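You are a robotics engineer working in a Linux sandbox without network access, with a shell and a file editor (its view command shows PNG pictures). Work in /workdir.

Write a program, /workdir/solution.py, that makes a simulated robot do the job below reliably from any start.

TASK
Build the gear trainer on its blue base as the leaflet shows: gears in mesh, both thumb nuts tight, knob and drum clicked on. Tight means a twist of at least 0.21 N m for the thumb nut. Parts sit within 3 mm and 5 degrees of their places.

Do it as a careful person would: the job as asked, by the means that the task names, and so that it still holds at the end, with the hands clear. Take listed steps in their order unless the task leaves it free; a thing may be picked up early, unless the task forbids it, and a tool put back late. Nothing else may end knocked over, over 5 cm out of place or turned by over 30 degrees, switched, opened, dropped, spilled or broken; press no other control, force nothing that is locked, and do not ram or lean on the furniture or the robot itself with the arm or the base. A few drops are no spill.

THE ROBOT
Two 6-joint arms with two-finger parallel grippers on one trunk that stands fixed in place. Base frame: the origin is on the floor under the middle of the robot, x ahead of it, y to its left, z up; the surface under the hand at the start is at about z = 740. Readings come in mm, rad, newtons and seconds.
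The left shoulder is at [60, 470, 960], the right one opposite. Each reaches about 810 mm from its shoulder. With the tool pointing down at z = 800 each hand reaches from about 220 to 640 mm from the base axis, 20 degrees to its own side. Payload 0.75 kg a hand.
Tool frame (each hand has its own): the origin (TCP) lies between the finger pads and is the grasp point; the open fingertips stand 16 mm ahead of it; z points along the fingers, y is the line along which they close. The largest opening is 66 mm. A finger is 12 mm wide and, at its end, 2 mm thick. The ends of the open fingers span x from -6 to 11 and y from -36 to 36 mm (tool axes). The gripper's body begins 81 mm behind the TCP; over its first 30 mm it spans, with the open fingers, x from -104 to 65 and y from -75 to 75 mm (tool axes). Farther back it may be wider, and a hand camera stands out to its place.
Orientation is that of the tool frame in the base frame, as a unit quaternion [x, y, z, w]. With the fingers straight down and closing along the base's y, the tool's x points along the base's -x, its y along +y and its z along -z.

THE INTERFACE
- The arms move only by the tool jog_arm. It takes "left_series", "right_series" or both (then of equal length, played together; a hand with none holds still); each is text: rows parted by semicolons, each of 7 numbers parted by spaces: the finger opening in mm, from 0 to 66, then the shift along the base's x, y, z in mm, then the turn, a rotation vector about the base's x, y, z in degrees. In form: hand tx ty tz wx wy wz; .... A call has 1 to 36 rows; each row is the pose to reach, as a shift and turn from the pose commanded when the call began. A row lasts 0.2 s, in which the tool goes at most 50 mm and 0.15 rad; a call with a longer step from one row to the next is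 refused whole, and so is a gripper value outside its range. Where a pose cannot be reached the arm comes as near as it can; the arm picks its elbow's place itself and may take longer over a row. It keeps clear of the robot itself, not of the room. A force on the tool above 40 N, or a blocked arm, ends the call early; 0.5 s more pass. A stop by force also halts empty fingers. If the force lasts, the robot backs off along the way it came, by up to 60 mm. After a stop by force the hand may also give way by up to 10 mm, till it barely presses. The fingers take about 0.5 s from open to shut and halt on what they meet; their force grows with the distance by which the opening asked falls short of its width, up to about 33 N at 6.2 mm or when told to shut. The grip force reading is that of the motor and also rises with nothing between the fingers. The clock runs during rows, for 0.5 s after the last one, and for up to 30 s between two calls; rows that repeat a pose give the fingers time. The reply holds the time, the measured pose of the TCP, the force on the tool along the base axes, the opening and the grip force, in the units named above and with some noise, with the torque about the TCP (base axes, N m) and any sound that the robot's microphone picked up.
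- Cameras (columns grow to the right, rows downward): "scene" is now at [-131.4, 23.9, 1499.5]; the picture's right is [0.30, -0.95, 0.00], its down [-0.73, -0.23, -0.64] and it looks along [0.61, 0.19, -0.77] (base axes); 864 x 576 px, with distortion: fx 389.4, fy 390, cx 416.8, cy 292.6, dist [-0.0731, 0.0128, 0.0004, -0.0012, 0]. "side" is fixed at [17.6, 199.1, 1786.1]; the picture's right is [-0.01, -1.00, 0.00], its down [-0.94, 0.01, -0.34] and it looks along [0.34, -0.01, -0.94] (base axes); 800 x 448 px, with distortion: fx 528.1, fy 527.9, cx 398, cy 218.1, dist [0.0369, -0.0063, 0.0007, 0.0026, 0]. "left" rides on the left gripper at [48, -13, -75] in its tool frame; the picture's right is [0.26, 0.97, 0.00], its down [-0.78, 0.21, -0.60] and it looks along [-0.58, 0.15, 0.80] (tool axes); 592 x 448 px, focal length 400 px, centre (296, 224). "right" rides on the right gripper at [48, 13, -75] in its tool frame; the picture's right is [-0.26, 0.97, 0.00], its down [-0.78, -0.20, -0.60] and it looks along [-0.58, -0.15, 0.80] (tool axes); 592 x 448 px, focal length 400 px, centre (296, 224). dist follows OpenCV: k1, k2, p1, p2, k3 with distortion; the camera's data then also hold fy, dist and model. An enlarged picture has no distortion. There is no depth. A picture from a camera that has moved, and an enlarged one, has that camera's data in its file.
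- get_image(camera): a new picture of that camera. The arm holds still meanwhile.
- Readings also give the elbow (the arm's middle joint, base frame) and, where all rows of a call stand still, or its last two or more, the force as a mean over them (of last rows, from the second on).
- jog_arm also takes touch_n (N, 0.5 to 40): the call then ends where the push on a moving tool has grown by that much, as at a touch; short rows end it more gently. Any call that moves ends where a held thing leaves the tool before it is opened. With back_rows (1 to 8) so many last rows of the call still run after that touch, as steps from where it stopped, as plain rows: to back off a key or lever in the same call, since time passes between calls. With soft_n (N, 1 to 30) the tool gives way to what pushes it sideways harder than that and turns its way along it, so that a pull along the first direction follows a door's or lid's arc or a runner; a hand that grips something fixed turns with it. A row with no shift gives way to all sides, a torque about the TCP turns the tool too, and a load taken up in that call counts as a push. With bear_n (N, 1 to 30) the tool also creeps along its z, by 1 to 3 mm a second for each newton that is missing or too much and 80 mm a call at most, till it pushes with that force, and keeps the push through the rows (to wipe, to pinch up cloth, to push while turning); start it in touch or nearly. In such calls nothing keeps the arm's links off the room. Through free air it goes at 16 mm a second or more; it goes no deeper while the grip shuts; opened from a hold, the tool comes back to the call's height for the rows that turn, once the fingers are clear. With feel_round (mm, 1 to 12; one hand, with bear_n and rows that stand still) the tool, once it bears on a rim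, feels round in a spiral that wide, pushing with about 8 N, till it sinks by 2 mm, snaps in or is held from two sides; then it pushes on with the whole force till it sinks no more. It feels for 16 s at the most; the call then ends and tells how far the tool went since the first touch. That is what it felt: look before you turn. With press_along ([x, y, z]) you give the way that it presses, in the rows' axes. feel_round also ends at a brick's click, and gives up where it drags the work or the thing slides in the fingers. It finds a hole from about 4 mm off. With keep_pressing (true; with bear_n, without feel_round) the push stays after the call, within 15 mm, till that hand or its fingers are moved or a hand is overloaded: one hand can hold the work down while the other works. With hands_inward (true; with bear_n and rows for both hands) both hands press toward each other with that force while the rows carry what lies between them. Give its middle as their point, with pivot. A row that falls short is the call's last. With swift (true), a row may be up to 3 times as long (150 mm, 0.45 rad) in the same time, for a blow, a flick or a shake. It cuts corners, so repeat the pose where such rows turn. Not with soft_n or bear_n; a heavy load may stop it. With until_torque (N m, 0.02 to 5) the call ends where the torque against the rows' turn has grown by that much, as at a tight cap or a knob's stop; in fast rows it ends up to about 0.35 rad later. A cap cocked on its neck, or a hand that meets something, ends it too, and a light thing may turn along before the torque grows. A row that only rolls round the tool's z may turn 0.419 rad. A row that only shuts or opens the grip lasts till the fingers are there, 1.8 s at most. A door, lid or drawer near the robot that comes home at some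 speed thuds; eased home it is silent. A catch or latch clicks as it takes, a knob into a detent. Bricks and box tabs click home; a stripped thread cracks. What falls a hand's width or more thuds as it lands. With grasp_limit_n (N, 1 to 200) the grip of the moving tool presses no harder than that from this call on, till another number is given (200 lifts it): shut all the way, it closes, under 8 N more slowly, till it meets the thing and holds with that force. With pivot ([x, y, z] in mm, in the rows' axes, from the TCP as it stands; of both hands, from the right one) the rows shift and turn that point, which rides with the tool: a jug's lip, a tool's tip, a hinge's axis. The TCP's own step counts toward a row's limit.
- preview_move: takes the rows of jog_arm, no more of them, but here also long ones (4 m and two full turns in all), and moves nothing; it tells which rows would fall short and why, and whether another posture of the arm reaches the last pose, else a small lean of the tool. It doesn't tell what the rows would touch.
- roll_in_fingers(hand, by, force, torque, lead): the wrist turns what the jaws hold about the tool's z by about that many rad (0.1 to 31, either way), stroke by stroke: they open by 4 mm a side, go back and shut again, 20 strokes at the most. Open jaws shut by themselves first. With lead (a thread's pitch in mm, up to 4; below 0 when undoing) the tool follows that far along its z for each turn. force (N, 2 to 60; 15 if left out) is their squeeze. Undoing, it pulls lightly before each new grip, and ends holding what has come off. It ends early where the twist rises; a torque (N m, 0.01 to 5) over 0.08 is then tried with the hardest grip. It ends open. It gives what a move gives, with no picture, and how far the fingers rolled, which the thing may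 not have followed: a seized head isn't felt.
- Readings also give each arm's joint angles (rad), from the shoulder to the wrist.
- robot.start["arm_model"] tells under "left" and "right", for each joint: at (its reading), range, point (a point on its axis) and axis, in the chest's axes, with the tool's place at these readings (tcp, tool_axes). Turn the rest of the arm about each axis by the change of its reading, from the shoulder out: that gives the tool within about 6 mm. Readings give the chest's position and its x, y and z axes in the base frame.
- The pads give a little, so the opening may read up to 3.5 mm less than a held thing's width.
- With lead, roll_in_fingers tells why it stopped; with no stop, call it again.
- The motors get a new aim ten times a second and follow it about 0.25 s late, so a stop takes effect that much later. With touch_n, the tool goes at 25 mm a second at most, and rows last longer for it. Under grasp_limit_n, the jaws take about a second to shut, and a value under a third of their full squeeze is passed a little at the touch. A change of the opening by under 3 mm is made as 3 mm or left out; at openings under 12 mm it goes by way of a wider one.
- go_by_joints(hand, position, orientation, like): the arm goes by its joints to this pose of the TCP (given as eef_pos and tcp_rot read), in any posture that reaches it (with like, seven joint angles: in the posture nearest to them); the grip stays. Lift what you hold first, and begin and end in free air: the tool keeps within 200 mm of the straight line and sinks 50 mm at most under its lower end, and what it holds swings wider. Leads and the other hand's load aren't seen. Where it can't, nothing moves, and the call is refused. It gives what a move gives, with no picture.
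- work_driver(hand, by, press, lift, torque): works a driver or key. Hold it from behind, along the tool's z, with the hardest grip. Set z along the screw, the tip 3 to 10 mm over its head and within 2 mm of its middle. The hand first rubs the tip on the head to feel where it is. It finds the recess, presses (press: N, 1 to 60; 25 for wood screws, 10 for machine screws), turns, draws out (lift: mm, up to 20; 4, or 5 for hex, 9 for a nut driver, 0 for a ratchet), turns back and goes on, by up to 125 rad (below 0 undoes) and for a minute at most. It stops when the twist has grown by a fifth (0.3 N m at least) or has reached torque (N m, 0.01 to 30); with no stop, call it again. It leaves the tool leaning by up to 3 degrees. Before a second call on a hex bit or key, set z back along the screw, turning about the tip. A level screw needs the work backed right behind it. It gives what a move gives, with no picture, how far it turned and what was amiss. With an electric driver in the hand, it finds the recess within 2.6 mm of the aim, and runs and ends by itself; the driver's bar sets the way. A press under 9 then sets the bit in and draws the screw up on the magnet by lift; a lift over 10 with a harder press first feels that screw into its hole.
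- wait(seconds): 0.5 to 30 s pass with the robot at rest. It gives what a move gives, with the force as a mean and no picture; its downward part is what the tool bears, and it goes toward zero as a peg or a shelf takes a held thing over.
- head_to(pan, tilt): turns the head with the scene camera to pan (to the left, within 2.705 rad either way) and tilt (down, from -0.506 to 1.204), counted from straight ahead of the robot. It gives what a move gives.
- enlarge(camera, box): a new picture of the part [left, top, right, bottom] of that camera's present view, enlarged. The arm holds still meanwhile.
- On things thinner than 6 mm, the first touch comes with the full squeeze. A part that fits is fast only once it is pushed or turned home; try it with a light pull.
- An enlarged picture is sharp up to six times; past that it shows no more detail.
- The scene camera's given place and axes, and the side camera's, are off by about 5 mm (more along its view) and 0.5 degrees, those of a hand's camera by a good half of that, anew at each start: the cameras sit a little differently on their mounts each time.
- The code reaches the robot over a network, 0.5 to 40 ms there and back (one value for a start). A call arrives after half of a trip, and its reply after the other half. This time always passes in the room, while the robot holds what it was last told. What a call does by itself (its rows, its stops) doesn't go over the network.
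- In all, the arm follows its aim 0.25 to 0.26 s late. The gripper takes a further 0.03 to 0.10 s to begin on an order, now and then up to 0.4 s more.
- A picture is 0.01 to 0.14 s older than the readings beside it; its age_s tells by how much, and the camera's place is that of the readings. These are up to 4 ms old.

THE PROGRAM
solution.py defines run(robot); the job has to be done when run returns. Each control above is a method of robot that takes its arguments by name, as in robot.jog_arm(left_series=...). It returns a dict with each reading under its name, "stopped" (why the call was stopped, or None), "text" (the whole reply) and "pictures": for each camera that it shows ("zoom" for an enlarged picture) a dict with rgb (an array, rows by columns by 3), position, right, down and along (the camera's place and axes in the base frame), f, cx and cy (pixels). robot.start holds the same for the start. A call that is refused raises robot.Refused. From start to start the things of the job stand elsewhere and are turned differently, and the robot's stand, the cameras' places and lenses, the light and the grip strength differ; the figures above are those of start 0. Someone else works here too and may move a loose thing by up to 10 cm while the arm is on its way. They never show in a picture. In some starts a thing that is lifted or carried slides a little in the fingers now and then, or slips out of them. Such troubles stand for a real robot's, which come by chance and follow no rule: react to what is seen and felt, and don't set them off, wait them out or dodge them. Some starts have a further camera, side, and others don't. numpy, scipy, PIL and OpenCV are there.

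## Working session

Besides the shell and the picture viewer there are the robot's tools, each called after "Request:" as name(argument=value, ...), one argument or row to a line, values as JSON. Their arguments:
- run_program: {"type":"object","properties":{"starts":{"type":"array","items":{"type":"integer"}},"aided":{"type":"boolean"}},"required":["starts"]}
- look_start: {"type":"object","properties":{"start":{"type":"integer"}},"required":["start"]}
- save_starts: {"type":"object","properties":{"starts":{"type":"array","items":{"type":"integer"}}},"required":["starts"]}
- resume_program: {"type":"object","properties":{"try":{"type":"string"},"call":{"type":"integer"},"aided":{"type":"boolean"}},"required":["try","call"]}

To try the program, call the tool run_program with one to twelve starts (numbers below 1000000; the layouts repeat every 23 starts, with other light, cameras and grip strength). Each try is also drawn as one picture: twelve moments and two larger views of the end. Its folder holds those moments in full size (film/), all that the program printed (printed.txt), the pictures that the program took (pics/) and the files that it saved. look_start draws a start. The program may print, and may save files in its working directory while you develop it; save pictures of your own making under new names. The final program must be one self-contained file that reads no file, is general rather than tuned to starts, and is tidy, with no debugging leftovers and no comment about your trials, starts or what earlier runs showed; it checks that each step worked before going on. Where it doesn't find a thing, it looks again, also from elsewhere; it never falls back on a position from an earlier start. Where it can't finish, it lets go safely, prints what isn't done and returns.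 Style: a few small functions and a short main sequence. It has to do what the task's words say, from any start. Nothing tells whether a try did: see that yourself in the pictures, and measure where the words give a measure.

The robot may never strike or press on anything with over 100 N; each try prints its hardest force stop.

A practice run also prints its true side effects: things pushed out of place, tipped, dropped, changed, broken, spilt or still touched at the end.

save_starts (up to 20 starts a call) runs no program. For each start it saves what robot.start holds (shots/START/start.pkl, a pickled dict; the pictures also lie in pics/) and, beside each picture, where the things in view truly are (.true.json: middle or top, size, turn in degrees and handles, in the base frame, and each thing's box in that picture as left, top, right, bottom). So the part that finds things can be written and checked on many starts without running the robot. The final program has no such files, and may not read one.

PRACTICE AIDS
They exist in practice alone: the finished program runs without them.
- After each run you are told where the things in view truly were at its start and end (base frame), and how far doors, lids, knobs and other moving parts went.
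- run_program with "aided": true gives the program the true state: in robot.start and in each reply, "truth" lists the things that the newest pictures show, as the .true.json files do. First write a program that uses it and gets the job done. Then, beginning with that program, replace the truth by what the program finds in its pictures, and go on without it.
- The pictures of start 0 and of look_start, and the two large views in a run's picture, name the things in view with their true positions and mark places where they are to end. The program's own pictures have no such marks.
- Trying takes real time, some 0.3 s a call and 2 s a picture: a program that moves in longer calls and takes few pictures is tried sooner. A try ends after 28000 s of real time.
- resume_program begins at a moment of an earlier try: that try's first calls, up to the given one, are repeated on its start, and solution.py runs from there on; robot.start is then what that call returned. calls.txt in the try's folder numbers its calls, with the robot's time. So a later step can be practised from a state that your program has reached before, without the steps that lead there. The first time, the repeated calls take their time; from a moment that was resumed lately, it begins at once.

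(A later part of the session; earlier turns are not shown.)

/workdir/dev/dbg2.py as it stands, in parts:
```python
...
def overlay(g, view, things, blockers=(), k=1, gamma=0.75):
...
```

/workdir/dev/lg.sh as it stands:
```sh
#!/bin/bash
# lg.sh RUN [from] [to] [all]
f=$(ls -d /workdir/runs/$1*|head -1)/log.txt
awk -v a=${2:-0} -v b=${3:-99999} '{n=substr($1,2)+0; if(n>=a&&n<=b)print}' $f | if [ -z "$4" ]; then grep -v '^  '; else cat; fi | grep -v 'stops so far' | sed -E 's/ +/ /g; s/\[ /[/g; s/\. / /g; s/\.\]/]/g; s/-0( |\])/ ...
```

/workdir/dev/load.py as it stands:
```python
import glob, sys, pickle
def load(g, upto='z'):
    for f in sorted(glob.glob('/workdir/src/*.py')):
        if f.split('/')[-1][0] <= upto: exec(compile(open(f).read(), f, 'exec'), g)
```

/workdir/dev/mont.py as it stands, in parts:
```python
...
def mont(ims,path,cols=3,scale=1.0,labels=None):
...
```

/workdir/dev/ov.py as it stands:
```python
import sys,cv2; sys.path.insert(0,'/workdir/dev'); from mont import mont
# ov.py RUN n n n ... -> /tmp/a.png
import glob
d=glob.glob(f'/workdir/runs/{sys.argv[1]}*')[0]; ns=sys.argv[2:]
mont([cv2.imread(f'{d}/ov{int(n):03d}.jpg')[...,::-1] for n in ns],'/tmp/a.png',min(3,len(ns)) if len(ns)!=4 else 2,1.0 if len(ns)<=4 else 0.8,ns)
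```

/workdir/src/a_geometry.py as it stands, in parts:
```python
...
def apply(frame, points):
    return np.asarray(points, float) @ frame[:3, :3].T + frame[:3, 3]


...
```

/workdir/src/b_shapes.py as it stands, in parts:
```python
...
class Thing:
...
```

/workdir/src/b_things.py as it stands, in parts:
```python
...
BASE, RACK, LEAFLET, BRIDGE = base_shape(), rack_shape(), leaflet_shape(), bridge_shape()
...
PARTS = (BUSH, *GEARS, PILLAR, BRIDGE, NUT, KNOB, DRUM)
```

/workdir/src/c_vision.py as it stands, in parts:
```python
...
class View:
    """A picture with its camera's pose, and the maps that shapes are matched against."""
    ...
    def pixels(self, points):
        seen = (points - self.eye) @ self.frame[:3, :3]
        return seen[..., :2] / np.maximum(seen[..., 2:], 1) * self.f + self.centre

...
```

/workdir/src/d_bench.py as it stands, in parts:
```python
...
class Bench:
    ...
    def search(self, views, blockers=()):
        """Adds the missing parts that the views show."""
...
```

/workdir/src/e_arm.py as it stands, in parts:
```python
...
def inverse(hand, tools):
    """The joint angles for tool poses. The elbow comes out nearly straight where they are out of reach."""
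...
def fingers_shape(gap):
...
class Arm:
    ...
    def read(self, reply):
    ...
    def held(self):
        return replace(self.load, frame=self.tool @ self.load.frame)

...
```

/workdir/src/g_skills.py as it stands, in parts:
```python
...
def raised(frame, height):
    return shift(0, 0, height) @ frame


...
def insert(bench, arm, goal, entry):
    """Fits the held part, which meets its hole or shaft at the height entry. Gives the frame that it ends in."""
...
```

```bash
cd /workdir && cat > /tmp/nut.py <<'E'
import sys,re
f=open(f'/workdir/runs/{sys.argv[1]}/log.txt').read().splitlines(); out=''
for l in f:
    if 'stroke' in l:
        m=re.search(r'(c\d+) .*stroke (\d+) to (\S+) height (\S+) felt (\S+) T \[(.*)\] gap (\S+) free (\w+)',l)
        out+=f"\n{m[1]} s{m[2]} to {float(m[3]):.0f} h{float(m[4]):.1f} felt {float(m[5]):.1f} Tz {float(m[6].split()[2]):.0f} gap {float(m[7]):.0f} {'' if m[8]=='True' else 'STOP'} "
    elif 'twist' in l:
        m=re.search(r'twist (\S+) T \[(.*)\]',l); out+=f"{float(m[2].split()[2]):.0f} "
    elif 'FAST' in l: out+='\n'+l
    elif 'left the tool' in l or 'passed its limit' in l: out+=' <'+l[l.index('):')+3:][:22]+'>'
print(out)
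E
cp /tmp/nut.py dev/nut.py; python dev/nut.py 019_start5; python dev/nut.py 019_start2;  python dev/nut.py 019_start0
```

```text
c388 s0 to 155 h7.5 felt 5.8 Tz 6 gap 27  
c397 s1 to 155 h6.4 felt 4.5 Tz 3 gap 26  
c406 s2 to 155 h5.3 felt 3.9 Tz 6 gap 27  
c415 s3 to 155 h4.3 felt 3.8 Tz -1 gap 27  
c423 s4 to -31 h3.2 felt 0.9 Tz -3 gap 26 STOP 4 3 3 5 2 5 8 3 4 5 
c440 s5 to -103 h2.8 felt 1.4 Tz -7 gap 27 STOP 2 6 9 5 7 4 3 4 7 8 
c458 s6 to 155 h2.5 felt 1.2 Tz 2 gap 26  
c468 s7 to 155 h1.5 felt 0.2 Tz 6 gap 27  
c476 s8 to -38 h0.4 felt -1.0 Tz -26 gap 27 STOP -18 -2 8 20 28 42 
c486 t959 FAST 1.00 counted 0 seen [ 0.1  0.2 -0.1]
c515 s0 to -51 h7.5 felt 6.6 Tz -8 gap 26 STOP 4 4 5 9 2 3 4 2 6 8 
c533 s1 to 155 h7.1 felt 6.0 Tz 9 gap 26  
c542 s2 to 154 h6.0 felt 4.2 Tz 2 gap 26  
c553 s3 to 155 h5.0 felt 3.9 Tz -2 gap 27  
c561 s4 to -151 h3.9 felt 3.2 Tz -3 gap 27 STOP 9 4 4 2 4 7 6 3 4 8 
c579 s5 to 155 h3.9 felt 2.6 Tz 5 gap 26  
c589 s6 to 155 h2.8 felt -0.3 Tz 6 gap 27  
c598 s7 to -85 h1.7 felt 2.0 Tz -6 gap 27 STOP 12 8 6 3 3 5 7 2 9 5 
c616 s8 to -145 h1.4 felt 0.7 Tz -4 gap 26 STOP 2 4 0 2 4 5 2 -1 4 4 
c636 s9 to 154 h1.4 felt -0.7 Tz 4 gap 26  
c644 s10 to -100 h0.3 felt -0.4 Tz 0 gap 26 STOP 5 7 9 8 6 6 3 5 4 4  <the held thing left th> <the held thing left th>
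c663 s11 to -81 h0.1 felt 0.1 Tz 1 gap 0 STOP 7 -1 1 3 1 3 -1 2 -1 1 
c677 t1331 FAST 0.00 counted 0 seen [ 0.1 -0.1 -2.1] <the held thing left th> <the held thing left th>
c685 s0 to -56 h0.0 felt 1.6 Tz 2 gap 0 STOP -1 5 -5 5 2 6 1 2 2 -4 
c703 s1 to -46 h0.0 felt 0.8 Tz 12 gap 0 STOP 8 7 10 11 5 10 3 3 0 4  <the held thing left th> <the held thing left th>
c719 s2 to -96 h0.0 felt -0.2 Tz 0 gap 0 STOP 7 -4 2 1 1 0 -1 -1 6 -1  <the held thing left th> <the held thing left th>
c736 s3 to -78 h0.0 felt 0.2 Tz -4 gap 0 STOP 3 -3 7 -1 -1 1 0 0 -3 2  <the force on the tool > <the force on the tool >
c754 s4 to -20 h0.0 felt 0.4 Tz 0 gap 0 STOP 2 1 5 -1 -1 2 -1 0 0 0  <the held thing left th> <the held thing left th>
c771 s5 to -42 h0.0 felt 0.4 Tz -2 gap 0 STOP -4 3 -2 4 -1 3 2 -1 4 -1  <the force on the tool > <the force on the tool >
c792 s6 to -1 h0.0 felt 1.4 Tz -4 gap 0 STOP 0 3 0 1 -2 2 4 -3 3 0 
c810 s7 to -149 h0.0 felt -0.9 Tz -23 gap 26 STOP -7 8 9 31 27 42 
c820 t1567 FAST 1.00 counted 0 seen [ 0.5 -0.4 -6.2] <the force on the tool > <the force on the tool > <the force on the tool >

c375 s0 to 153 h7.5 felt 5.4 Tz 5 gap 26  
c384 s1 to 153 h6.4 felt 4.8 Tz 1 gap 27  
c393 s2 to 154 h5.3 felt 3.2 Tz 4 gap 26  
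c402 s3 to 154 h4.3 felt 1.8 Tz 4 gap 26  
c411 s4 to 154 h3.2 felt 0.4 Tz 1 gap 27  
c421 s5 to 153 h2.1 felt 0.5 Tz 2 gap 27  
c428 s6 to -88 h1.1 felt 0.0 Tz -2 gap 26 STOP -1 -4 0 -2 1 -2 9 0 11 -3 
c446 s7 to 71 h0.8 felt -0.2 Tz -32 gap 27 STOP -17 -12 -2 14 26 28 16 28 26 20  <the force on the tool > <the force on the tool >
c464 s8 to -43 h0.0 felt 0.9 Tz -4 gap 0 STOP 8 8 9 -1 6 -2 -3 -1 -1 4 
c484 s9 to 152 h0.0 felt -2.5 Tz 35 gap 26  38 42 
c490 t982 FAST 1.00 counted 0 seen [-0.4  0.  -0.2]
c520 s0 to -94 h7.5 felt 6.3 Tz -6 gap 26 STOP 0 4 5 4 0 2 10 4 6 5 
c538 s1 to 155 h7.3 felt 4.9 Tz 3 gap 26  
c547 s2 to 155 h6.2 felt 3.7 Tz 4 gap 27  
c556 s3 to 155 h5.1 felt 3.2 Tz 3 gap 26  
c565 s4 to 155 h4.0 felt 2.5 Tz 5 gap 26  
c577 s5 to 155 h3.0 felt 3.0 Tz 4 gap 27  
c587 s6 to 156 h1.9 felt 0.1 Tz 1 gap 26  
c596 s7 to -97 h0.8 felt -2.3 Tz -4 gap 26 STOP 4 5 4 4 1 4 4 5 4 1 
c613 s8 to 19 h0.6 felt -1.8 Tz -23 gap 26 STOP -14 -4 7 22 29 31 36 35 36 40 
c627 t1291 FAST 1.00 counted 0 seen [ 0.  -0.  -1.2]

c338 s0 to 154 h7.5 felt 7.4 Tz 5 gap 27  
c347 s1 to 154 h6.4 felt 5.9 Tz 2 gap 27  
c356 s2 to 154 h5.3 felt 4.8 Tz -2 gap 26  
c365 s3 to 154 h4.3 felt 3.7 Tz -2 gap 27  
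c374 s4 to 154 h3.2 felt 1.7 Tz -1 gap 27  
c384 s5 to 154 h2.1 felt 1.2 Tz 10 gap 26  
c395 s6 to 150 h1.1 felt 0.2 Tz -18 gap 26 STOP -13 -3 14 22 30 44 
c405 t786 FAST 1.00 counted 0 seen [-0.1 -0.3 -0.4]
c443 s0 to -100 h7.5 felt 5.4 Tz -7 gap 26 STOP 5 7 8 6 5 7 4 4 4 7 
c459 s1 to -110 h7.3 felt 7.1 Tz -6 gap 26 STOP -4 5 5 5 4 6 6 7 3 7 
c477 s2 to 154 h7.1 felt 5.0 Tz 5 gap 27  
c486 s3 to 154 h6.0 felt 4.2 Tz 1 gap 26  
c496 s4 to 154 h5.0 felt 4.7 Tz 5 gap 27  
c504 s5 to -143 h3.9 felt 3.4 Tz -11 gap 27 STOP 6 1 3 4 5 4 6 3 5 4 
c522 s6 to 154 h3.8 felt 1.5 Tz 0 gap 27  
c531 s7 to 154 h2.7 felt -0.9 Tz -4 gap 27  
c538 s8 to -121 h1.7 felt -0.2 Tz -7 gap 26 STOP 1 9 3 3 3 1 7 7 7 10 
c557 s9 to 154 h1.5 felt -1.6 Tz 2 gap 26  
c564 s10 to -119 h0.4 felt -0.9 Tz -8 gap 27 STOP 3 3 1 2 3 3 3 7 9 5 
c580 s11 to -70 h0.3 felt 1.1 Tz -12 gap 26 STOP 4 15 23 39 
c588 t1165 FAST 1.00 counted 0 seen [-0.1  0.1 -0.5]
```

```bash
cd /workdir && dev/lg.sh 019_start4 60 200 | grep -v "sight [a-z]* base" | cut -c1-150 | head -70; dev/lg.sh 019_start1 140 175 | grep -v "sight [a-z]* base" | cut -c1-150
```

```text
c62 t132 gripped bush gap 24.60 force 33.00 in tool [3.4 0.7 27 ] planned [3.4 0 26.5]
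c64 t136 load right bush first 0.64 score 0.65 off (tool) [0.4 0.1 -1.1 0 -0.9 0 ] [ov024 n64]
c66 t138 load right bush first 0.76 score 0.76 off (tool) [0 0 0 0 0 0] [ov026 n66]
c68 t141 sink aim 4.50 at [0.5 0.5 7.6 0 0.1 0 ] F [4 4 12.3]
c70 t147 sink aim 4.50 at [0.3 0.3 4.7 0.2 0 0.1] F [14.4 14.8 -5.4]
c71 t149 sink aim -3 at [-0.3 0.2 1 0.1 0.1 0 ] F [-10.5 -10.3 10.1]
c75 t153 sight right bush span 12.78 rough 0.76 score 0.76 off [-0.1 -0.1 0.7 0.2 -0.3 0 ] [ov028 n75]
c75 t153 DONE bush 0.10 0.65 0.33
c75 t153 CHECKPOINT 2 cpu 25.43
c75 t153 LEG bush -48.00 [539 -191.9 750.9] tilt 0.22 right 0.03 last lean -0.22 slack 18
c77 t162 sight right bush span 20 rough 0.73 score 0.61 off [-0.8 -0.4 0 0 0 0 ] [ov029 n77]
c79 t166 sight right bush span 5 rough 0.70 score 0.64 off [-0.2 0.1 -0.1 0 0 0 ] [ov030 n79]
c85 t173 gripped bush gap 24.80 force 32.80 in tool [3.4 -0.4 25.6] planned [3.4 0 26.5]
c87 t176 load right bush first 0.38 score 0.60 off (tool) [-0.1 0 -1.3 -0.1 -0.4 0 ] [ov032 n87]
c89 t178 load right bush first 0.71 score 0.71 off (tool) [0 0 0 0 0 0] [ov034 n89]
c92 t182 sink aim 4.50 at [0.3 0 5.4 -0.1 -0.2 0 ] F [1.7 0.9 3.6]
c93 t184 sink aim -3 at [0.4 0.2 1.5 0 -0.3 0.1] F [-4.7 -3.6 13.2]
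c97 t188 sight right bush span 12.76 rough 0.71 score 0.77 off [0 -0.2 0.4 0.2 -0.3 0 ] [ov036 n97]
c97 t188 DONE bush 0.23 0.40 0.34
c97 t188 CHECKPOINT 3 cpu 31.80
c97 t188 LEG white gear 0 [623 168.5 766.8] tilt 37.94 left 7.86 last lean 17.06 slack 18
c103 t210 sight left white gear span 20 rough 0.14 score 0.53 off [6.6 0 0.9 7.6 -2.4 2.5] [ov037 n103]
c105 t213 sight left white gear span 7.97 rough 0.19 score 0.54 off [-1.4 0.4 0.5 1.1 -0.6 0 ] [ov038 n105]
c108 t217 gripped white gear gap 11.00 force 33.50 in tool [-46.2 0.3 45.3] planned [-45.4 0 46.1]
c111 t223 load left white gear first 0.33 score 0.48 off (tool) [-0.5 0 -0.3 0 0.2 0.2] [ov040 n111]
c114 t226 load left white gear first 0.59 score 0.59 off (tool) [0 0 0 0 0 0] [ov042 n114]
c117 t230 sink aim 11.50 at [-0.1 0.6 13.5 -0.1 -0.1 -0.1] F [-4.9 8.5 4.7]
c118 t232 sink aim -3 at [4.1 -4.8 13.3 -0.6 -1.1 -0.4] F [-5.8 12.8 11.9]
c120 t239 sink aim -3 at [4.7 -6.3 13.1 -1.1 -1.6 -0.6] F [4.7 -11.5 7.2]
c122 t246 sink aim -3 at [3.1 -5 12.9 -0.7 -1.4 -0.5] F [1.6 -7.2 8.9]
c125 t250 load left white gear first 0.45 score 0.47 off (tool) [-0.5 0 -0.7 0.4 -1.6 -0.3] [ov044 n125]
c127 t252 load left white gear first 0.59 score 0.59 off (tool) [0 0 0 0 0 0] [ov046 n127]
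c129 t255 sink aim 11.50 at [0.6 0.5 13 -0.1 -0.2 -0.1] F [-5.1 13.1 5.7]
c130 t257 sink aim -3 at [3.6 -5.2 12.5 -0.9 -1.3 -0.5] F [-6.7 14.8 11.7]
c132 t264 sink aim -3 at [7 -0.8 4.9 -0.7 -0.7 0.5] F [8.1 -18.6 -8.2]
c134 t270 sink aim -3 at [6.7 -0.4 4.7 -0.3 -0.9 -0.1] F [-0.9 3 7.1]
c137 t275 load left white gear first 0.57 score 0.57 off (tool) [0 0 0 0 0 0] [ov048 n137]
c139 t277 load left white gear first 0.57 score 0.57 off (tool) [0 0 0 0 0 0] [ov050 n139]
c141 t280 sink aim 11.50 at [-0.2 -0.1 12.9 0 0 -0.1] F [-6.3 14.9 6.6]
c142 t282 sink aim -3 at [2.7 -5 12.6 -0.8 -1.3 -0.4] F [-4 9 10.7]
c144 t289 sink aim -3 at [3.3 -6.9 12.5 -1.2 -1.2 -0.5] F [0.1 2.9 9.4]
c146 t296 sink aim -3 at [3.5 -6.8 12.3 -0.8 -1 -0.8] F [-6 15.2 11.2]
c149 t300 load left white gear first 0.46 score 0.50 off (tool) [-0.3 0.1 -0.8 0.3 -1.3 -0.3] [ov052 n149]
c151 t302 load left white gear first 0.55 score 0.55 off (tool) [0 0 0 0 0 0] [ov054 n151]
c157 t309 sink aim 11.50 at [-0.9 0.1 12.6 0 0 -0.2] F [-6.2 15.7 6.8]
c158 t311 sink aim -3 at [3.2 -4.6 12.4 -0.6 -1.3 -0.3] F [-6.2 12.3 11.8]
c160 t318 sink aim -3 at [4.4 -6.3 12.3 -1.2 -1.1 -0.2] F [0.6 -2.3 8.1]
c162 t325 sink aim -3 at [3 -4.8 12.4 -0.8 -1.1 -0.3] F [-5.4 10.4 11.4]
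c163 t327 TROUBLE the white gear doesn't go in
c163 t327 CHECKPOINT 3 cpu 36.76
c167 t341 load left white gear first 0.53 score 0.54 off (tool) [-0.2 0 -0.7 0.2 -1 -0.3] [ov056 n167]
c169 t343 load left white gear first 0.62 score 0.62 off (tool) [0 0 0 0 0 0] [ov058 n169]
c172 t347 sink aim 11.50 at [0.7 0.2 12.3 0 0 0 ] F [-8 4.8 2.4]
c173 t349 sink aim -3 at [0.9 -0.8 1.1 -0.2 0.1 0.2] F [-13.5 7.2 7.6]
c176 t354 LEG white gear 0 [457.9 102 774.9] tilt 0.37 right 4.70 last lean 39.99 slack 18
c182 t375 sight right white gear span 20 rough 0.17 score 0.56 off [1.1 1.1 0.3 0 0 0.6] [ov059 n182]
c184 t378 sight right white gear span 5.15 rough 0.21 score 0.53 off [-0.3 -0.4 0.2 0 0 0.5] [ov060 n184]
c190 t386 gripped white gear gap 11.00 force 32.90 in tool [-34.7 0.2 57.3] planned [-35.1 0 57.3]
c195 t402 load right white gear first 0.44 score 0.44 off (tool) [-0.1 0 0 0 0.2 -0.4] [ov062 n195]
c197 t404 load right white gear first 0.45 score 0.45 off (tool) [0 0 0 0 0.1 0 ] [ov064 n197]
c199 t408 sink aim 11.50 at [0.3 -0.5 9.9 -0.1 0.1 -0.2] F [4.7 2.6 0.3]
c200 t410 sink aim -3 at [1 0.3 -1 0.1 -0.3 -0.1] F [-6.4 -4.6 4.3]
c140 t258 load left red gear first 0.45 score 0.57 off (tool) [-1 0 0.5 0.2 -0.1 0.7] [ov048 n140]
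c142 t259 load left red gear first 0.63 score 0.63 off (tool) [0 0 0 0 0 0] [ov050 n142]
c147 t267 LEG red gear 48.00 [305 298.9 760.6] tilt 76.00 left 4.16 last lean 51.00 slack 18
c150 t277 sight left red gear span 20 rough 0.37 score 0.29 off [5.1 9 -2.5 -5.5 3.9 2 ] [ov051 n150]
c152 t280 sight left red gear span 6.07 rough 0.21 score 0.24 off [0.1 0 -0.2 0.1 0.6 -0.7] [ov052 n152]
c152 t280 TROUBLE the red gear isn't where it was
c152 t280 CHECKPOINT 4 cpu 34.79
c152 t280 LEG red gear 48.00 [308.6 303.1 761.6] tilt 102.72 left 10.21 last lean -48.65 slack 18
c155 t292 sight left red gear span 20 rough 0.32 score 0.64 off [0.1 0.8 0.3 -1.4 1.1 0.1] [ov053 n155]
c157 t295 sight left red gear span 6.02 rough 0.53 score 0.62 off [-0.4 -0.4 0 -0.5 -0.1 0 ] [ov054 n157]
c161 t301 gripped red gear gap 18.70 force 33.30 in tool [-30.7 0 35.9] planned [-30.6 0 35.8]
c165 t314 load left red gear first 0.49 score 0.53 off (tool) [-0.2 0 0.7 -0.1 0.7 0.2] [ov056 n165]
c167 t315 load left red gear first 0.66 score 0.66 off (tool) [0 0 0 0 0 0] [ov058 n167]
c170 t320 sink aim 11.50 at [0.9 -0.3 11.5 -0.2 -0.1 -0.3] F [-7.5 3.7 2.9]
c171 t322 sink aim -3 at [1.4 -0.6 0.7 -0.5 0 0.2] F [-8.6 6.5 7.4]
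c175 t326 sight left red gear span 12.79 rough 0.56 score 0.75 off [0.5 -0.5 -0.1 0.5 0.2 0.6] [ov060 n175]
c175 t326 DONE red gear 0.63 -0.09 0.58
c175 t326 CHECKPOINT 5 cpu 37.74
c175 t326 LEG green gear -48.00 [565.5 138.3 778.4] tilt 0.12 left 0.84 last lean -14.90 slack 18
```

```bash
cd /workdir && cat > /tmp/t.py <<'E'
import sys; sys.path.insert(0,'/workdir/dev')
from load import *; load(globals())
np.set_printoptions(precision=1,suppress=True,linewidth=200)
def recs(p):
    f=open(p,'rb')
    while True:
        try: yield pickle.load(f)
        except EOFError: return
run=sys.argv[1]
arms,rest,things,left,_=pickle.load(open(f'runs/{run}/ck0097.pkl','rb'))
for r in recs(f'runs/{run}/views.pkl'):
    if r[0]==46:
        tool=[f for n,f in r[6] if n=='fingers'][0]; held=r[5][0][1]
tool=raised(tool, 740+10+12.5-held[2,3]); print(tool)
base=things[0][1]
for y in (104,-104): print('stud top',apply(inv(tool),apply(base,(0,y,85.3))))
for n,f,l in things: 
    print(n,f[:3,3],apply(inv(tool),f[:3,3]))
print(inverse('left',tool))
E
python /tmp/t.py 019_start4; ls runs/019_start4/film; dev/lg.sh 019_start4 114 134 all | grep move | cut -c1-170
```

```text
[[   0.5   -0.5    0.7  448.7]
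 [  -0.3   -0.8   -0.4 -139.2]
 [   0.8    0.    -0.6  826.4]
 [   0.     0.     0.     1. ]]
stud top [-25.5 -88.2 -37. ]
stud top [34.6 88.6 54.6]
base [ 456.9 -144.6  740. ] [-66.5  -0.1  56.1]
rack [503.2 139.7 739.4] [-127.7 -265.8  -36.8]
leaflet [688.8 -30.4 741.8] [  11.3 -219.7  167.9]
bush [386.5 117.  740. ] [-175.7 -184.8 -109.4]
bush [272.4 251.4 740. ] [-268.6 -238.4 -249.3]
bush [545.6 -55.8 740. ] [ -50.4 -122.4   79.3]
knob [ 604.6 -284.4  740. ] [ 43.8  40.3 222.1]
drum [ 609.3 -199.5  740. ] [ 21.4 -34.2 187.8]
green gear [485.2 210.  745.4] [-151.6 -315.9  -84. ]
pillar [ 373.7 -172.   739.9] [-97.9  67.1   9.6]
pillar [ 550.9 -539.9  739.9] [ 92.6 285.5 297.3]
thumb nut [ 368.6 -291.5  740. ] [-65.5 171.2  58.8]
bridge [263.2 -12.5 739.7] [-196.5   -9.7 -138.9]
thumb nut [ 377.8 -350.9  740. ] [-43.9 216.8  91.6]
red gear [545.3  40.5 764.3] [ -58.4 -203.8   22.9]
white gear [604.9 167.3 743.6] [ -84.2 -343.    20.4]
bush [ 456.9 -144.6  749. ] [-59.   -0.1  51.1]
bush [457.1 -96.6 749. ] [-72.9 -40.9  29.9]
bush [ 456.8 -192.6  749. ] [-45.1  40.7  72.2]
[ 1.1  1.1  0.8 -1.   0.6 -1.9]
00_0s.png
01_48s.png
02_111s.png
03_162s.png
04_237s.png
05_363s.png
06_514s.png
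07_801s.png
08_938s.png
09_1104s.png
10_1363s.png
11_1522s.png
 c115 t227 move left free miss [-0.9 -0.3 0.3 -0.3 -0.1 -0.2] q [-0.6 4 -8.9 10.3 7.1 -12 ] hd [-1 1 -1 -1 -1 1] F [-2.6 3.6 2.4] gap 11.00 
 c116 t228 move left free miss [-0.3 -0.5 0.6 -0.3 -0.3 -0.2] q [-0.6 2.9 -8.1 19.1 7.6 -18.6] hd [-1 1 -1 1 1 -1] F [-1.5 2.4 2.4] gap 11.00 
 c117 t230 move left [0 0 0] miss [-0.2 0.7 2 -0.1 -0.1 -0.1] q [0 8.3 -11.3 8.5 2.7 -7.5] hd [-1 1 -1 1 1 -1] F [-4.9 8.5 4.7] gap 11.00 
 c118 t232 move left [0 0 0] miss [3 -4 16.1 -0.6 -1.1 -0.4] q [1 15 14.2 -2.5 -4.1 20.8] hd [-1 1 -1 -1 -1 1] F [-5.8 12.8 11.9] gap 11.00 
 c119 t237 move left [0 0 0] miss [0.4 -0.6 5.1 -0.3 -0.6 -0.3] q [0.2 11 -11.1 17.7 7.2 -10.2] hd [1 1 -1 1 1 1] F [-5.8 16.3 8.1] gap 11.00 
 c120 t239 move left [0 0 0] miss [2.9 -5 15.8 -1.1 -1.6 -0.6] q [0.3 13.7 8.3 28.9 5.6 -7.8] hd [1 1 1 -1 -1 1] F [4.7 -11.5 7.2] gap 11.00 
 c121 t244 move left [0 0 0] miss [0.5 -2.2 5.1 -0.2 -0.3 0 ] q [-1.5 0.2 14.2 -6.6 -7.1 12 ] hd [1 1 -1 1 1 1] F [-5.3 15.1 5.5] gap 11.00 
 c122 t246 move left [0 0 0] miss [1.5 -4.2 15.6 -0.7 -1.4 -0.5] q [-2.1 16.6 6.1 17.3 -2.4 2.6] hd [-1 1 1 -1 -1 1] F [1.6 -7.2 8.9] gap 11.00 
 c123 t248 move left free miss [-1.6 2.6 -1.6 0.2 0.2 0.2] q [-1.2 9 -20.8 7.6 0.7 -12.9] hd [-1 -1 1 1 1 -1] F [1.2 -0.9 -6.4] gap 11.00 
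 c124 t250 move left free miss [-0.4 -0.7 -1.6 0.4 0.2 0 ] q [-0.9 -7.7 14.1 -18.7 -8.4 22.1] hd [-1 1 -1 1 1 -1] F [-4.7 9.8 2.8] gap 11.00 
 c126 t252 move left free miss [0.3 -0.1 -1 0.1 0.1 0.3] q [-0.4 -5.3 9 -8.6 -6.6 5.9] hd [1 1 1 -1 -1 1] F [-0.9 1.5 2.6] gap 11.00 
 c128 t254 move left free miss [0.3 0 0.3 0 -0.1 -0.3] q [1.3 2.3 -4.5 4.5 5.6 -1.3] hd [-1 1 -1 -1 -1 1] F [-3.3 7.2 4.7] gap 11.00 
 c129 t255 move left [0 0 0] miss [0.4 0.6 1.4 -0.1 -0.2 -0.1] q [0.9 6 -9.8 12.6 4.2 -10.7] hd [1 1 -1 -1 -1 1] F [-5.1 13.1 5.7] gap 11.00 
 c130 t257 move left [0 0 0] miss [2.1 -4.1 15.2 -0.9 -1.3 -0.5] q [0 16.9 2.8 23 3.6 -6.1] hd [1 1 -1 -1 -1 1] F [-6.7 14.8 11.7] gap 11.00 
 c131 t262 move left [0 0 0] miss [3.8 2.3 -2.4 0.1 -0.1 -0.1] q [7.7 -1.7 -5.2 7.9 9.7 -2.8] hd [1 1 -1 1 1 1] F [-4 12.3 4 ] gap 11.00 
 c132 t264 move left [0 0 0] miss [6.2 0 7.7 -0.7 -0.7 0.5] q [6.7 3.6 10.2 12.2 -2.7 -7.7] hd [1 -1 1 -1 -1 1] F [8.1 -18.6 -8.2] gap 11.00 
 c133 t269 move left [0 0 0] miss [5.9 1.1 4.5 -0.2 -0.6 0.2] q [8.1 2.3 5.3 8.5 1.3 0.6] hd [1 1 -1 1 1 1] F [-3.6 12.9 7.4] gap 11.00 
 c134 t270 move left [0 0 0] miss [5.7 0 7.5 -0.3 -0.9 -0.1] q [7.2 6.7 3.1 16.8 3.7 -1.5] hd [1 1 1 1 1 1] F [-0.9 3 7.1] gap 11.00 
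```

```bash
cd /workdir && dev/lg.sh 019_start4 0 170 | grep -E "sight left base|calibrated|mount" | cut -c1-190; python dev/ov.py 019_start4 39 41 42 45
```

```text
c15 t28 mount left 0.88 [0.7 -0.2 3.3]
c15 t28 sight left base span 81.13 rough 0.32 score 0.79 off [-13.4 -10 5.6 0.2 -5.3 -3.4] [ov001 n15]
c15 t28 sight left base span 1.58 rough 0.56 score 0.78 off [-0.6 -0.5 0.4 -0.1 0 -0.1] [ov002 n15]
c18 t34 sight left base span 3.89 rough 0.62 score 0.81 off [-1 -0.8 0.7 -0.2 -0.1 -0.1] [ov003 n18]
c18 t34 sight left base span 1.08 rough 0.63 score 0.81 off [-0.1 0 0.1 0 -0.1 0 ] [ov004 n18]
c21 t43 sight left base span 3.27 rough 0.33 score 0.81 off [0.1 0.1 -0.1 0.1 0 0 ] [ov005 n21]
c21 t43 sight left base span 1.30 rough 0.33 score 0.81 off [0 0 0 0 0 0] [ov006 n21]
c21 t43 calibrated left [0 0.6 0.9 3.3 1.3 2.9] [30.4 5.1 12.3 0 0 -0.1] sd [0.4 0.6 0.6 0.3 0.5 0.5 3.4 2.4 4.1 0.4 0.4 0.4 0.1 0.1 0.1]
c26 t59 mount right 0.87 [1.2 -0.2 -1.2]
c32 t74 calibrated right [-0.3 0.1 -0.1 -0.1 -0.5 0.4] [5.8 -2.2 1.2 0 0.1 -0.1] sd [0.5 0.6 0.7 0.2 0.9 0.5 3.5 3.9 6.1 0.4 0.4 0.4 0.1 0.1 0.1]
c111 t223 sight left base span 5.17 rough 0.18 score 0.25 off [-2.8 -0.6 -0.8 0.1 0.2 -0.6] [ov039 n111]
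c114 t226 sight left base span 5.23 rough 0.16 score 0.26 off [-2.9 -0.4 -1 0.1 0.3 -0.6] [ov041 n114]
c125 t250 sight left base span 5.09 rough 0.18 score 0.24 off [-2.4 -0.5 -0.8 0.1 0.2 -0.5] [ov043 n125]
c127 t252 sight left base span 5.52 rough 0.18 score 0.26 off [-3.7 -0.2 -1.5 0.2 0.4 -0.8] [ov045 n127]
c137 t275 sight left base span 5.45 rough 0.23 score 0.24 off [-3.6 -0.6 -1.2 0.1 0.3 -0.8] [ov047 n137]
c139 t277 sight left base span 5.55 rough 0.21 score 0.25 off [-3.7 -0.3 -1.5 0.2 0.4 -0.8] [ov049 n139]
c149 t300 sight left base span 5.48 rough 0.19 score 0.25 off [-3.6 -0.5 -1.3 0.2 0.4 -0.8] [ov051 n149]
c151 t302 sight left base span 5.76 rough 0.15 score 0.25 off [-4.2 0 -1.9 0.3 0.5 -0.9] [ov053 n151]
c167 t341 sight left base span 8.02 rough 0.19 score 0.52 off [5.8 3.5 -6.8 1 0.1 1.1] [ov055 n167]
c169 t343 sight left base span 3.59 rough 0.65 score 0.50 off [0.1 0.1 -0.5 0.1 0 0 ] [ov057 n169]
```

View /tmp/a.png

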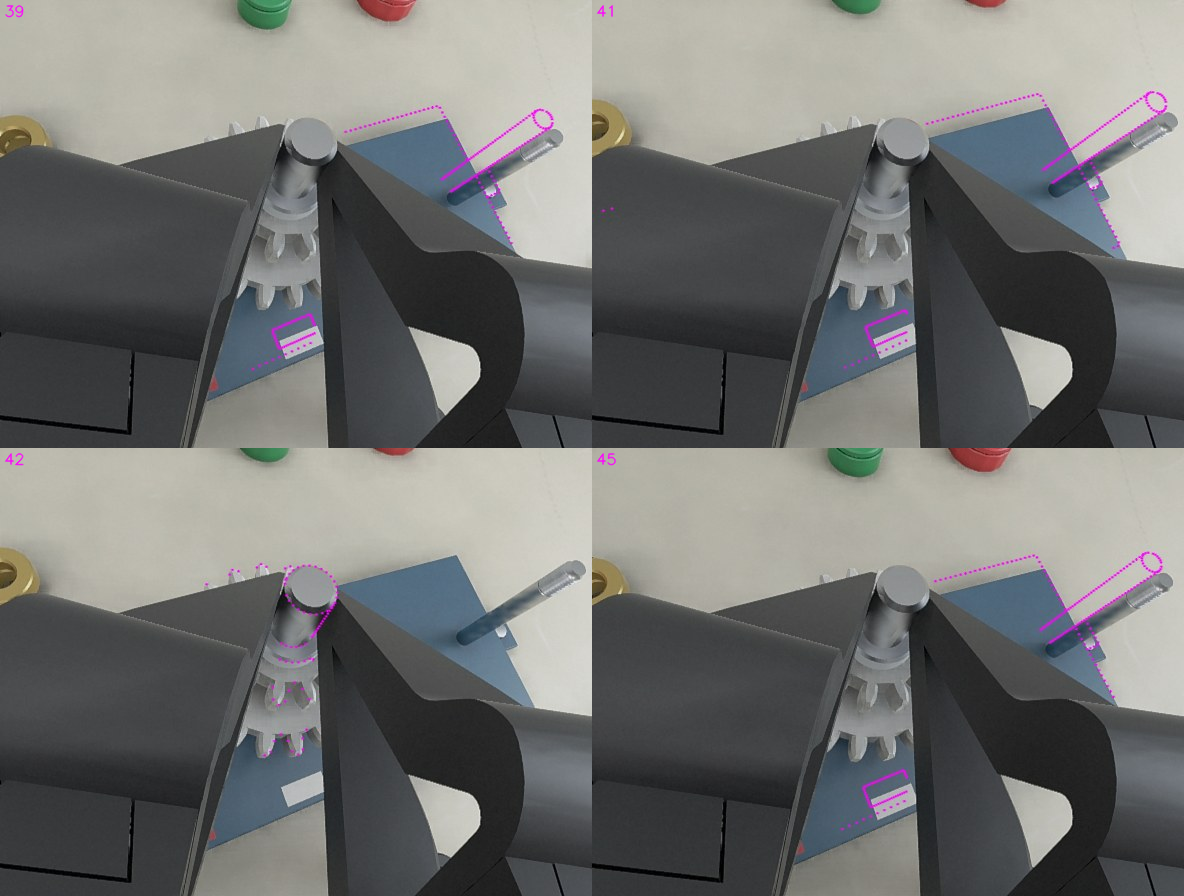

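```bash
cd /workdir && cat > dev/scores.py <<'E'
import sys,re,glob,numpy as np,collections
np.set_printoptions(precision=2,suppress=True,linewidth=200)
S=collections.defaultdict(list); low=[]
for pre in sys.argv[1:]:
  for d in sorted(glob.glob(f'/workdir/runs/{pre}*')):
    for l in open(d+'/log.txt'):
        m=re.search(r'(c\d+) t\d+ sight (\w+) ([a-z ]+) span (\S+) rough (\S+) score (\S+) off \[(.*?)\] \[ov(\d+)',l)
        if m:
            off=np.array(m[7].split(),float); S[m[3]].append((float(m[6]),np.linalg.norm(off[:3]),float(m[4])))
            if m[3]=='base' and (float(m[6])<0.45 or float(m[4])<20 and np.linalg.norm(off[:3])>3): low.append((d[-10:],m[1],m[2],m[4],m[6],off[:3],m[8]))
        m=re.search(r'load (\w+) ([a-z ]+) first (\S+) score (\S+) off \(tool\) \[(.*?)\]',l)
        if m: S['held '+m[2]].append((float(m[4]),np.linalg.norm(np.array(m[5].split(),float)[:3]),0))
for k,v in S.items(): v=np.array(v); print(f'{k:16}',len(v),'score',np.percentile(v[:,0],[0,2,10,50]),'off',np.percentile(v[:,1],[50,90,98,100]))
for l in low[:40]: print(*l)
E
python dev/scores.py 017 019
```

```text
base             691 score [0.   0.   0.5  0.76] off [ 0.24  0.81  5.93 26.2 ]
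bush             181 score [0.   0.19 0.54 0.7 ] off [ 0.71  2.4   8.62 18.04]
held bush        131 score [0.48 0.51 0.58 0.68] off [0.   0.99 1.99 3.2 ]
white gear       29 score [0.45 0.47 0.53 0.56] off [0.73 1.55 5.34 6.66]
held white gear  30 score [0.42 0.43 0.45 0.56] off [0.1  0.86 1.68 1.81]
red gear         34 score [0.04 0.17 0.39 0.66] off [ 0.57  2.3   5.73 10.64]
held red gear    22 score [0.49 0.51 0.54 0.66] off [0.16 1.11 3.44 4.75]
green gear       27 score [0.59 0.61 0.66 0.69] off [0.59 1.75 3.27 4.47]
held green gear  18 score [0.5  0.52 0.58 0.65] off [0.05 0.94 1.38 1.61]
pillar           66 score [0.48 0.49 0.54 0.69] off [0.67 2.   4.22 6.04]
held pillar      54 score [0.52 0.53 0.56 0.65] off [0.22 1.33 1.73 2.27]
bridge           27 score [0.5  0.54 0.6  0.7 ] off [0.65 1.39 1.91 2.14]
held bridge      18 score [0.53 0.54 0.58 0.68] off [0.1  0.93 1.24 1.26]
thumb nut        104 score [0.1  0.13 0.4  0.54] off [ 1.1   3.05  7.81 12.68]
held thumb nut   100 score [0.39 0.42 0.47 0.53] off [0.22 1.11 1.98 3.02]
knob             23 score [0.01 0.05 0.32 0.48] off [1.46 3.5  4.82 5.54]
held knob        12 score [0.5  0.5  0.52 0.65] off [0.   3.89 5.2  5.54]
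drum             20 score [0.42 0.42 0.43 0.54] off [1.2  3.25 3.56 3.74]
held drum        10 score [0.49 0.49 0.49 0.58] off [0.81 3.74 4.54 4.74]
017_start0 c416 left 3.58 0.00 [ 0.  0. -0.] 133
017_start0 c418 left 3.60 0.00 [ 0.  0. -0.] 135
017_start2 c324 right 3.30 0.35 [0.1 0.  0.1] 121
017_start2 c542 left 2.64 0.00 [0. 0. 0.] 181
017_start2 c621 left 2.38 0.00 [0. 0. 0.] 211
017_start2 c697 left 2.48 0.00 [0. 0. 0.] 241
017_start2 c773 left 2.92 0.00 [0. 0. 0.] 269
017_start2 c775 left 2.92 0.00 [0. 0. 0.] 271
017_start3 c182 right 3.26 0.00 [ 0. -0. -0.] 073
017_start3 c399 left 2.59 0.44 [0.3 0.  0. ] 139
017_start3 c442 right 2.77 0.34 [ 0.3  0.1 -0. ] 151
017_start3 c453 right 2.75 0.29 [-0.1  0.4  0.1] 153
017_start3 c464 right 2.72 0.39 [ 0.4 -0.  -0.1] 155
017_start3 c476 right 2.72 0.41 [ 0.3  0.  -0.1] 157
017_start3 c487 right 2.69 0.44 [-0.3 -0.   0. ] 159
019_start0 c296 left 2.63 0.44 [-0.2  0.  -0.1] 103
019_start0 c298 left 2.17 0.43 [ 0.   0.2 -0.1] 105
019_start1 c140 left 4.35 0.00 [ 0. -0.  0.] 047
019_start1 c142 left 4.36 0.00 [ 0. -0.  0.] 049
019_start1 c376 left 3.49 0.00 [ 0. -0.  0.] 119
019_start1 c378 left 3.46 0.00 [ 0. -0.  0.] 121
019_start1 c416 left 3.37 0.00 [ 0. -0.  0.] 129
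019_start1 c426 left 3.98 0.00 [ 0. -0.  0.] 131
019_start1 c441 left 3.96 0.00 [ 0. -0.  0.] 133
019_start1 c456 left 3.97 0.00 [ 0. -0.  0.] 135
019_start1 c471 left 3.97 0.00 [ 0. -0.  0.] 137
019_start1 c486 left 3.97 0.00 [ 0. -0.  0.] 139
019_start1 c501 left 3.97 0.00 [ 0. -0.  0.] 141
019_start2 c312 left 2.63 0.44 [-0.1  0.1 -0. ] 109
019_start2 c339 right 2.55 0.28 [-0.  0. -0.] 119
019_start4 c111 left 5.17 0.25 [-2.8 -0.6 -0.8] 039
019_start4 c114 left 5.23 0.26 [-2.9 -0.4 -1. ] 041
019_start4 c125 left 5.09 0.24 [-2.4 -0.5 -0.8] 043
019_start4 c127 left 5.52 0.26 [-3.7 -0.2 -1.5] 045
019_start4 c137 left 5.45 0.24 [-3.6 -0.6 -1.2] 047
019_start4 c139 left 5.55 0.25 [-3.7 -0.3 -1.5] 049
019_start4 c149 left 5.48 0.25 [-3.6 -0.5 -1.3] 051
019_start4 c151 left 5.76 0.25 [-4.2 -0.  -1.9] 053
019_start4 c167 left 8.02 0.52 [ 5.8  3.5 -6.8] 055
019_start4 c440 right 3.92 0.00 [0. 0. 0.] 133
```

```bash
cd /workdir && for r in 019_start0 019_start7; do dev/lg.sh $r | grep -E "knob|drum" | grep -E "sight|load" | cut -c1-130; done
```

```text
c591 t1172 sight left knob span 20 rough 0.75 score 0.50 off [-0.2 1.3 -0.1 0 0 0 ] [ov133 n591]
c593 t1175 sight left knob span 5 rough 0.62 score 0.34 off [-0.8 1.3 -0.1 0 0 0 ] [ov134 n593]
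c599 t1187 load left knob first 0.11 score 0.52 off (tool) [-1.6 0 5.3 0 15.9 0.1] [ov136 n599]
c601 t1189 load left knob first 0.69 score 0.69 off (tool) [0 0 0 0 0 0] [ov138 n601]
c618 t1224 sight left knob span 12.80 rough 0.73 score 0.76 off [-0.8 -0.9 1.8 0.4 -0.4 0 ] [ov140 n618]
c620 t1229 sight left knob span 12.81 rough 0.71 score 0.48 off [-0.2 -1.2 -0.8 0.3 -0.1 0.1] [ov142 n620]
c631 t1254 sight right drum span 20 rough 0.73 score 0.45 off [0.1 -1 -0.1 0 0 0 ] [ov143 n631]
c633 t1256 sight right drum span 5 rough 0.73 score 0.48 off [-0.4 -0.4 0.1 0 0 0 ] [ov144 n633]
c642 t1277 load right drum first 0.22 score 0.52 off (tool) [-0.6 -0.1 4.7 -0.1 6.8 -0.8] [ov146 n642]
c644 t1279 load right drum first 0.56 score 0.60 off (tool) [-0.3 -0.1 0.5 0 -0.5 -0.2] [ov148 n644]
c652 t1289 sight right drum span 12.80 rough 0.55 score 0.68 off [-0.7 0 -3.2 0 -0.1 0 ] [ov150 n652]
c658 t1309 sight left drum span 12.82 rough 0.77 score 0.74 off [0.1 -0.3 0.9 -0.3 -0.2 0 ] [ov152 n658]
c665 t1350 sight right knob span 20 rough 0.77 score 0.41 off [-0.9 -1 -0.1 0 0 0 ] [ov145 n665]
c667 t1353 sight right knob span 5 rough 0.65 score 0.31 off [0.4 -0.1 0 0 0 0 ] [ov146 n667]
c675 t1376 load right knob first 0.26 score 0.54 off (tool) [-1.2 -0.3 3.8 0.1 6.9 -0.6] [ov148 n675]
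c677 t1378 load right knob first 0.70 score 0.70 off (tool) [0 0 0 0 0 -0.1] [ov150 n677]
c691 t1403 load right knob first 0.67 score 0.67 off (tool) [0 0 0 0 0 -0.2] [ov152 n691]
c694 t1406 load right knob first 0.67 score 0.67 off (tool) [0 0 0 0 0 -0.1] [ov154 n694]
c706 t1421 sight right knob span 12.79 rough 0.64 score 0.77 off [-0.1 0 -3.9 -0.1 0 0 ] [ov156 n706]
c712 t1442 sight left knob span 12.84 rough 0.76 score 0.67 off [1.1 -0.6 1.6 0.3 0.9 0 ] [ov158 n712]
c726 t1469 sight right drum span 20 rough 0.75 score 0.54 off [0.2 -0.5 -0.1 0 0 0 ] [ov159 n726]
c728 t1472 sight right drum span 5 rough 0.74 score 0.48 off [0.6 0 0 0 0 0 ] [ov160 n728]
c734 t1483 load right drum first 0.38 score 0.55 off (tool) [0 -0.2 1 0.1 -0.9 -0.2] [ov162 n734]
c736 t1484 load right drum first 0.63 score 0.63 off (tool) [0 0 0 0 0 -0.1] [ov164 n736]
c752 t1517 sight right drum span 12.85 rough 0.73 score 0.60 off [0.2 0 -1.7 0.2 -0.7 0.2] [ov166 n752]
c754 t1519 sight right drum span 12.82 rough 0.76 score 0.66 off [0.4 -0.1 1.6 0.3 -0.6 0.1] [ov168 n754]
```

```bash
cd /workdir && cat dev/ov.py; python dev/ov.py 019_start0 133 134 136 138 143 146; cat dev/dbg2.py; ls runs/019_start0/pics | sed -n '100,104p'
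```

```text
import sys,cv2; sys.path.insert(0,'/workdir/dev'); from mont import mont
# ov.py RUN n n n ... -> /tmp/a.png
import glob
d=glob.glob(f'/workdir/runs/{sys.argv[1]}*')[0]; ns=sys.argv[2:]
mont([cv2.imread(f'{d}/ov{int(n):03d}.jpg')[...,::-1] for n in ns],'/tmp/a.png',min(3,len(ns)) if len(ns)!=4 else 2,1.0 if len(ns)<=4 else 0.8,ns)
import cv2, numpy as np
def overlay(g, view, things, blockers=(), k=1, gamma=0.75):
    a=(255*(view.rgb/255)**gamma).astype(np.uint8)
    if k!=1: a=cv2.resize(a,None,fx=k,fy=k,interpolation=cv2.INTER_CUBIC)
    cols=[(255,0,255),(0,255,255),(255,255,0),(255,128,0)]
    for i,t in enumerate(things):
        e=g['contour'](view,t,[b for b in blockers if b.shape is not t.shape or np.abs(b.frame-t.frame)[:3,3].max()>8])
        if len(e):
            for u,v in view.pixels(g['apply'](t.frame,e[:,0])):
                cv2.circle(a,(int(((u+.5)*k-.5)*16),int(((v+.5)*k-.5)*16)),10,cols[i%4],-1,cv2.LINE_AA,4)
    return a
185_left.png
189_left.json
189_left.png
191_left.json
191_left.png
```

View /tmp/a.png

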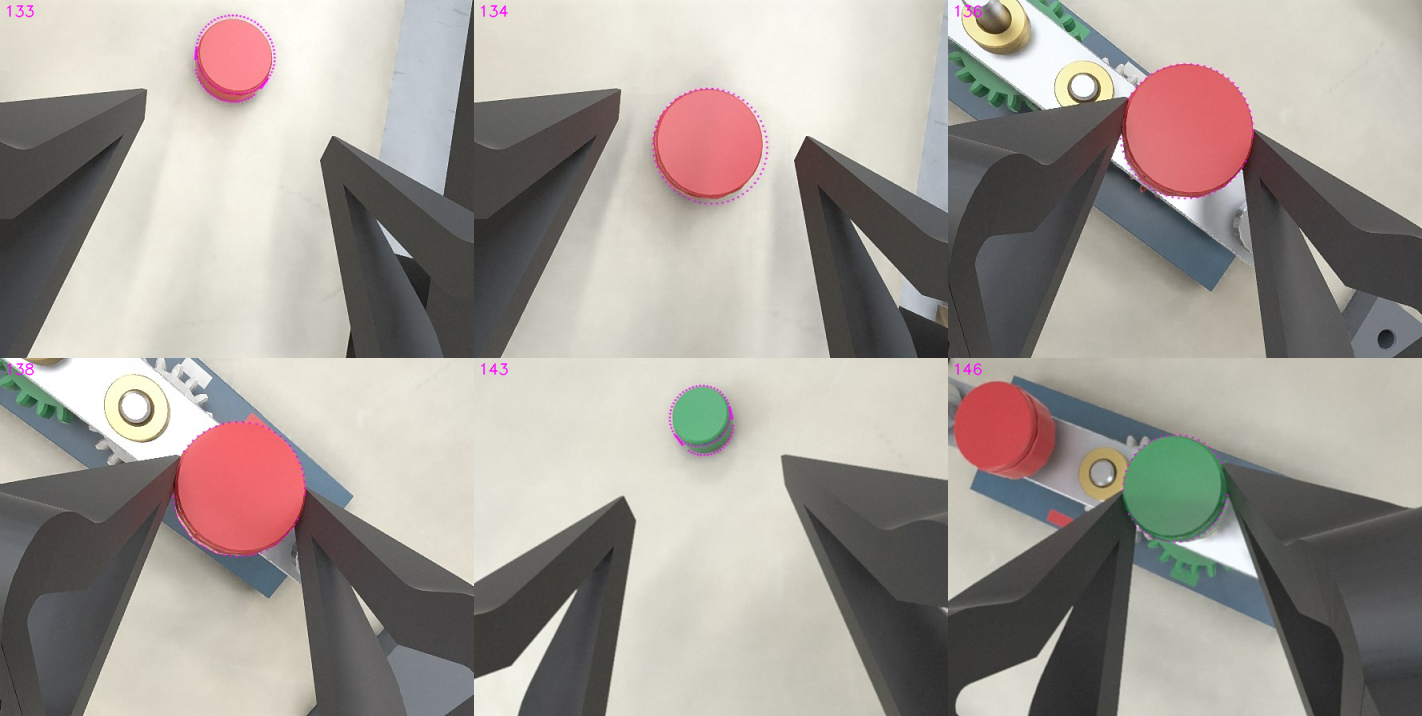

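```bash
cd /workdir && cat > dev/views.py <<'E'
import sys,glob,json; sys.path.insert(0,'/workdir/dev')
from load import *; load(globals())
from PIL import Image
from dbg2 import overlay; from mont import mont
np.set_printoptions(precision=2,suppress=True,linewidth=200)
SH={s.name:s for s in (*PARTS,BASE,RACK,LEAFLET)}
def recs(p):
    f=open(p,'rb')
    while True:
        try: yield pickle.load(f)
        except EOFError: return
def getview(run,ov):
    """view, thing, blockers of an overlay"""
    r=[r for r in recs(f'/workdir/runs/{run}/views.pkl') if r[0]==ov][0]
    png=[p for p in glob.glob(f'/workdir/runs/{run}/pics/*.png') if int(p.split('/')[-1].split('_')[0])==r[1]][0]
    v=View(dict(rgb=np.array(Image.open(png).convert('RGB')),f=r[3],cx=r[4][0],cy=r[4][1]),r[2])
    import re
    gap=66
    for l in open(f'/workdir/runs/{run}/log.txt'):
        m=re.match(r'\s*c(\d+) .*gap (\S+)',l)
        if m and int(m[1])<=r[1]: gap=float(m[2])
    mk=lambda n,f: Thing(fingers_shape(gap) if n=='fingers' else SH[n],f)
    return v,mk(*r[5][0]),[mk(*b) for b in r[6]]
def crop(v,t,half=60,k=4,over=None):
    u,w=v.pixels(t.heart).astype(int); a=overlay(globals(),v,[t] if over else [],[],k)
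    a=np.pad(a,((half*k,)*2,(half*k,)*2,(0,0))); return a[w*k:(w+2*half)*k,u*k:(u+2*half)*k]
E
cat > /tmp/t.py <<'E'
exec(open('/workdir/dev/views.py').read())
ims=[]
for run,ov in (('019_start0',133),('019_start0',142),('019_start0',143),('019_start0',152),('019_start7',145),('019_start7',168)):
    v,t,b=getview(run,ov); ims.append(crop(v,t,75,3))
mont(ims,'/tmp/a.png',3,1.0,list('abcdef'))
E
python /tmp/t.py
```

```text
Traceback (most recent call last):
  File "/tmp/t.py", line 4, in <module>
    v,t,b=getview(run,ov); ims.append(crop(v,t,75,3))
          ~~~~~~~^^^^^^^^
  File "<string>", line 15, in getview
IndexError: list index out of range
```

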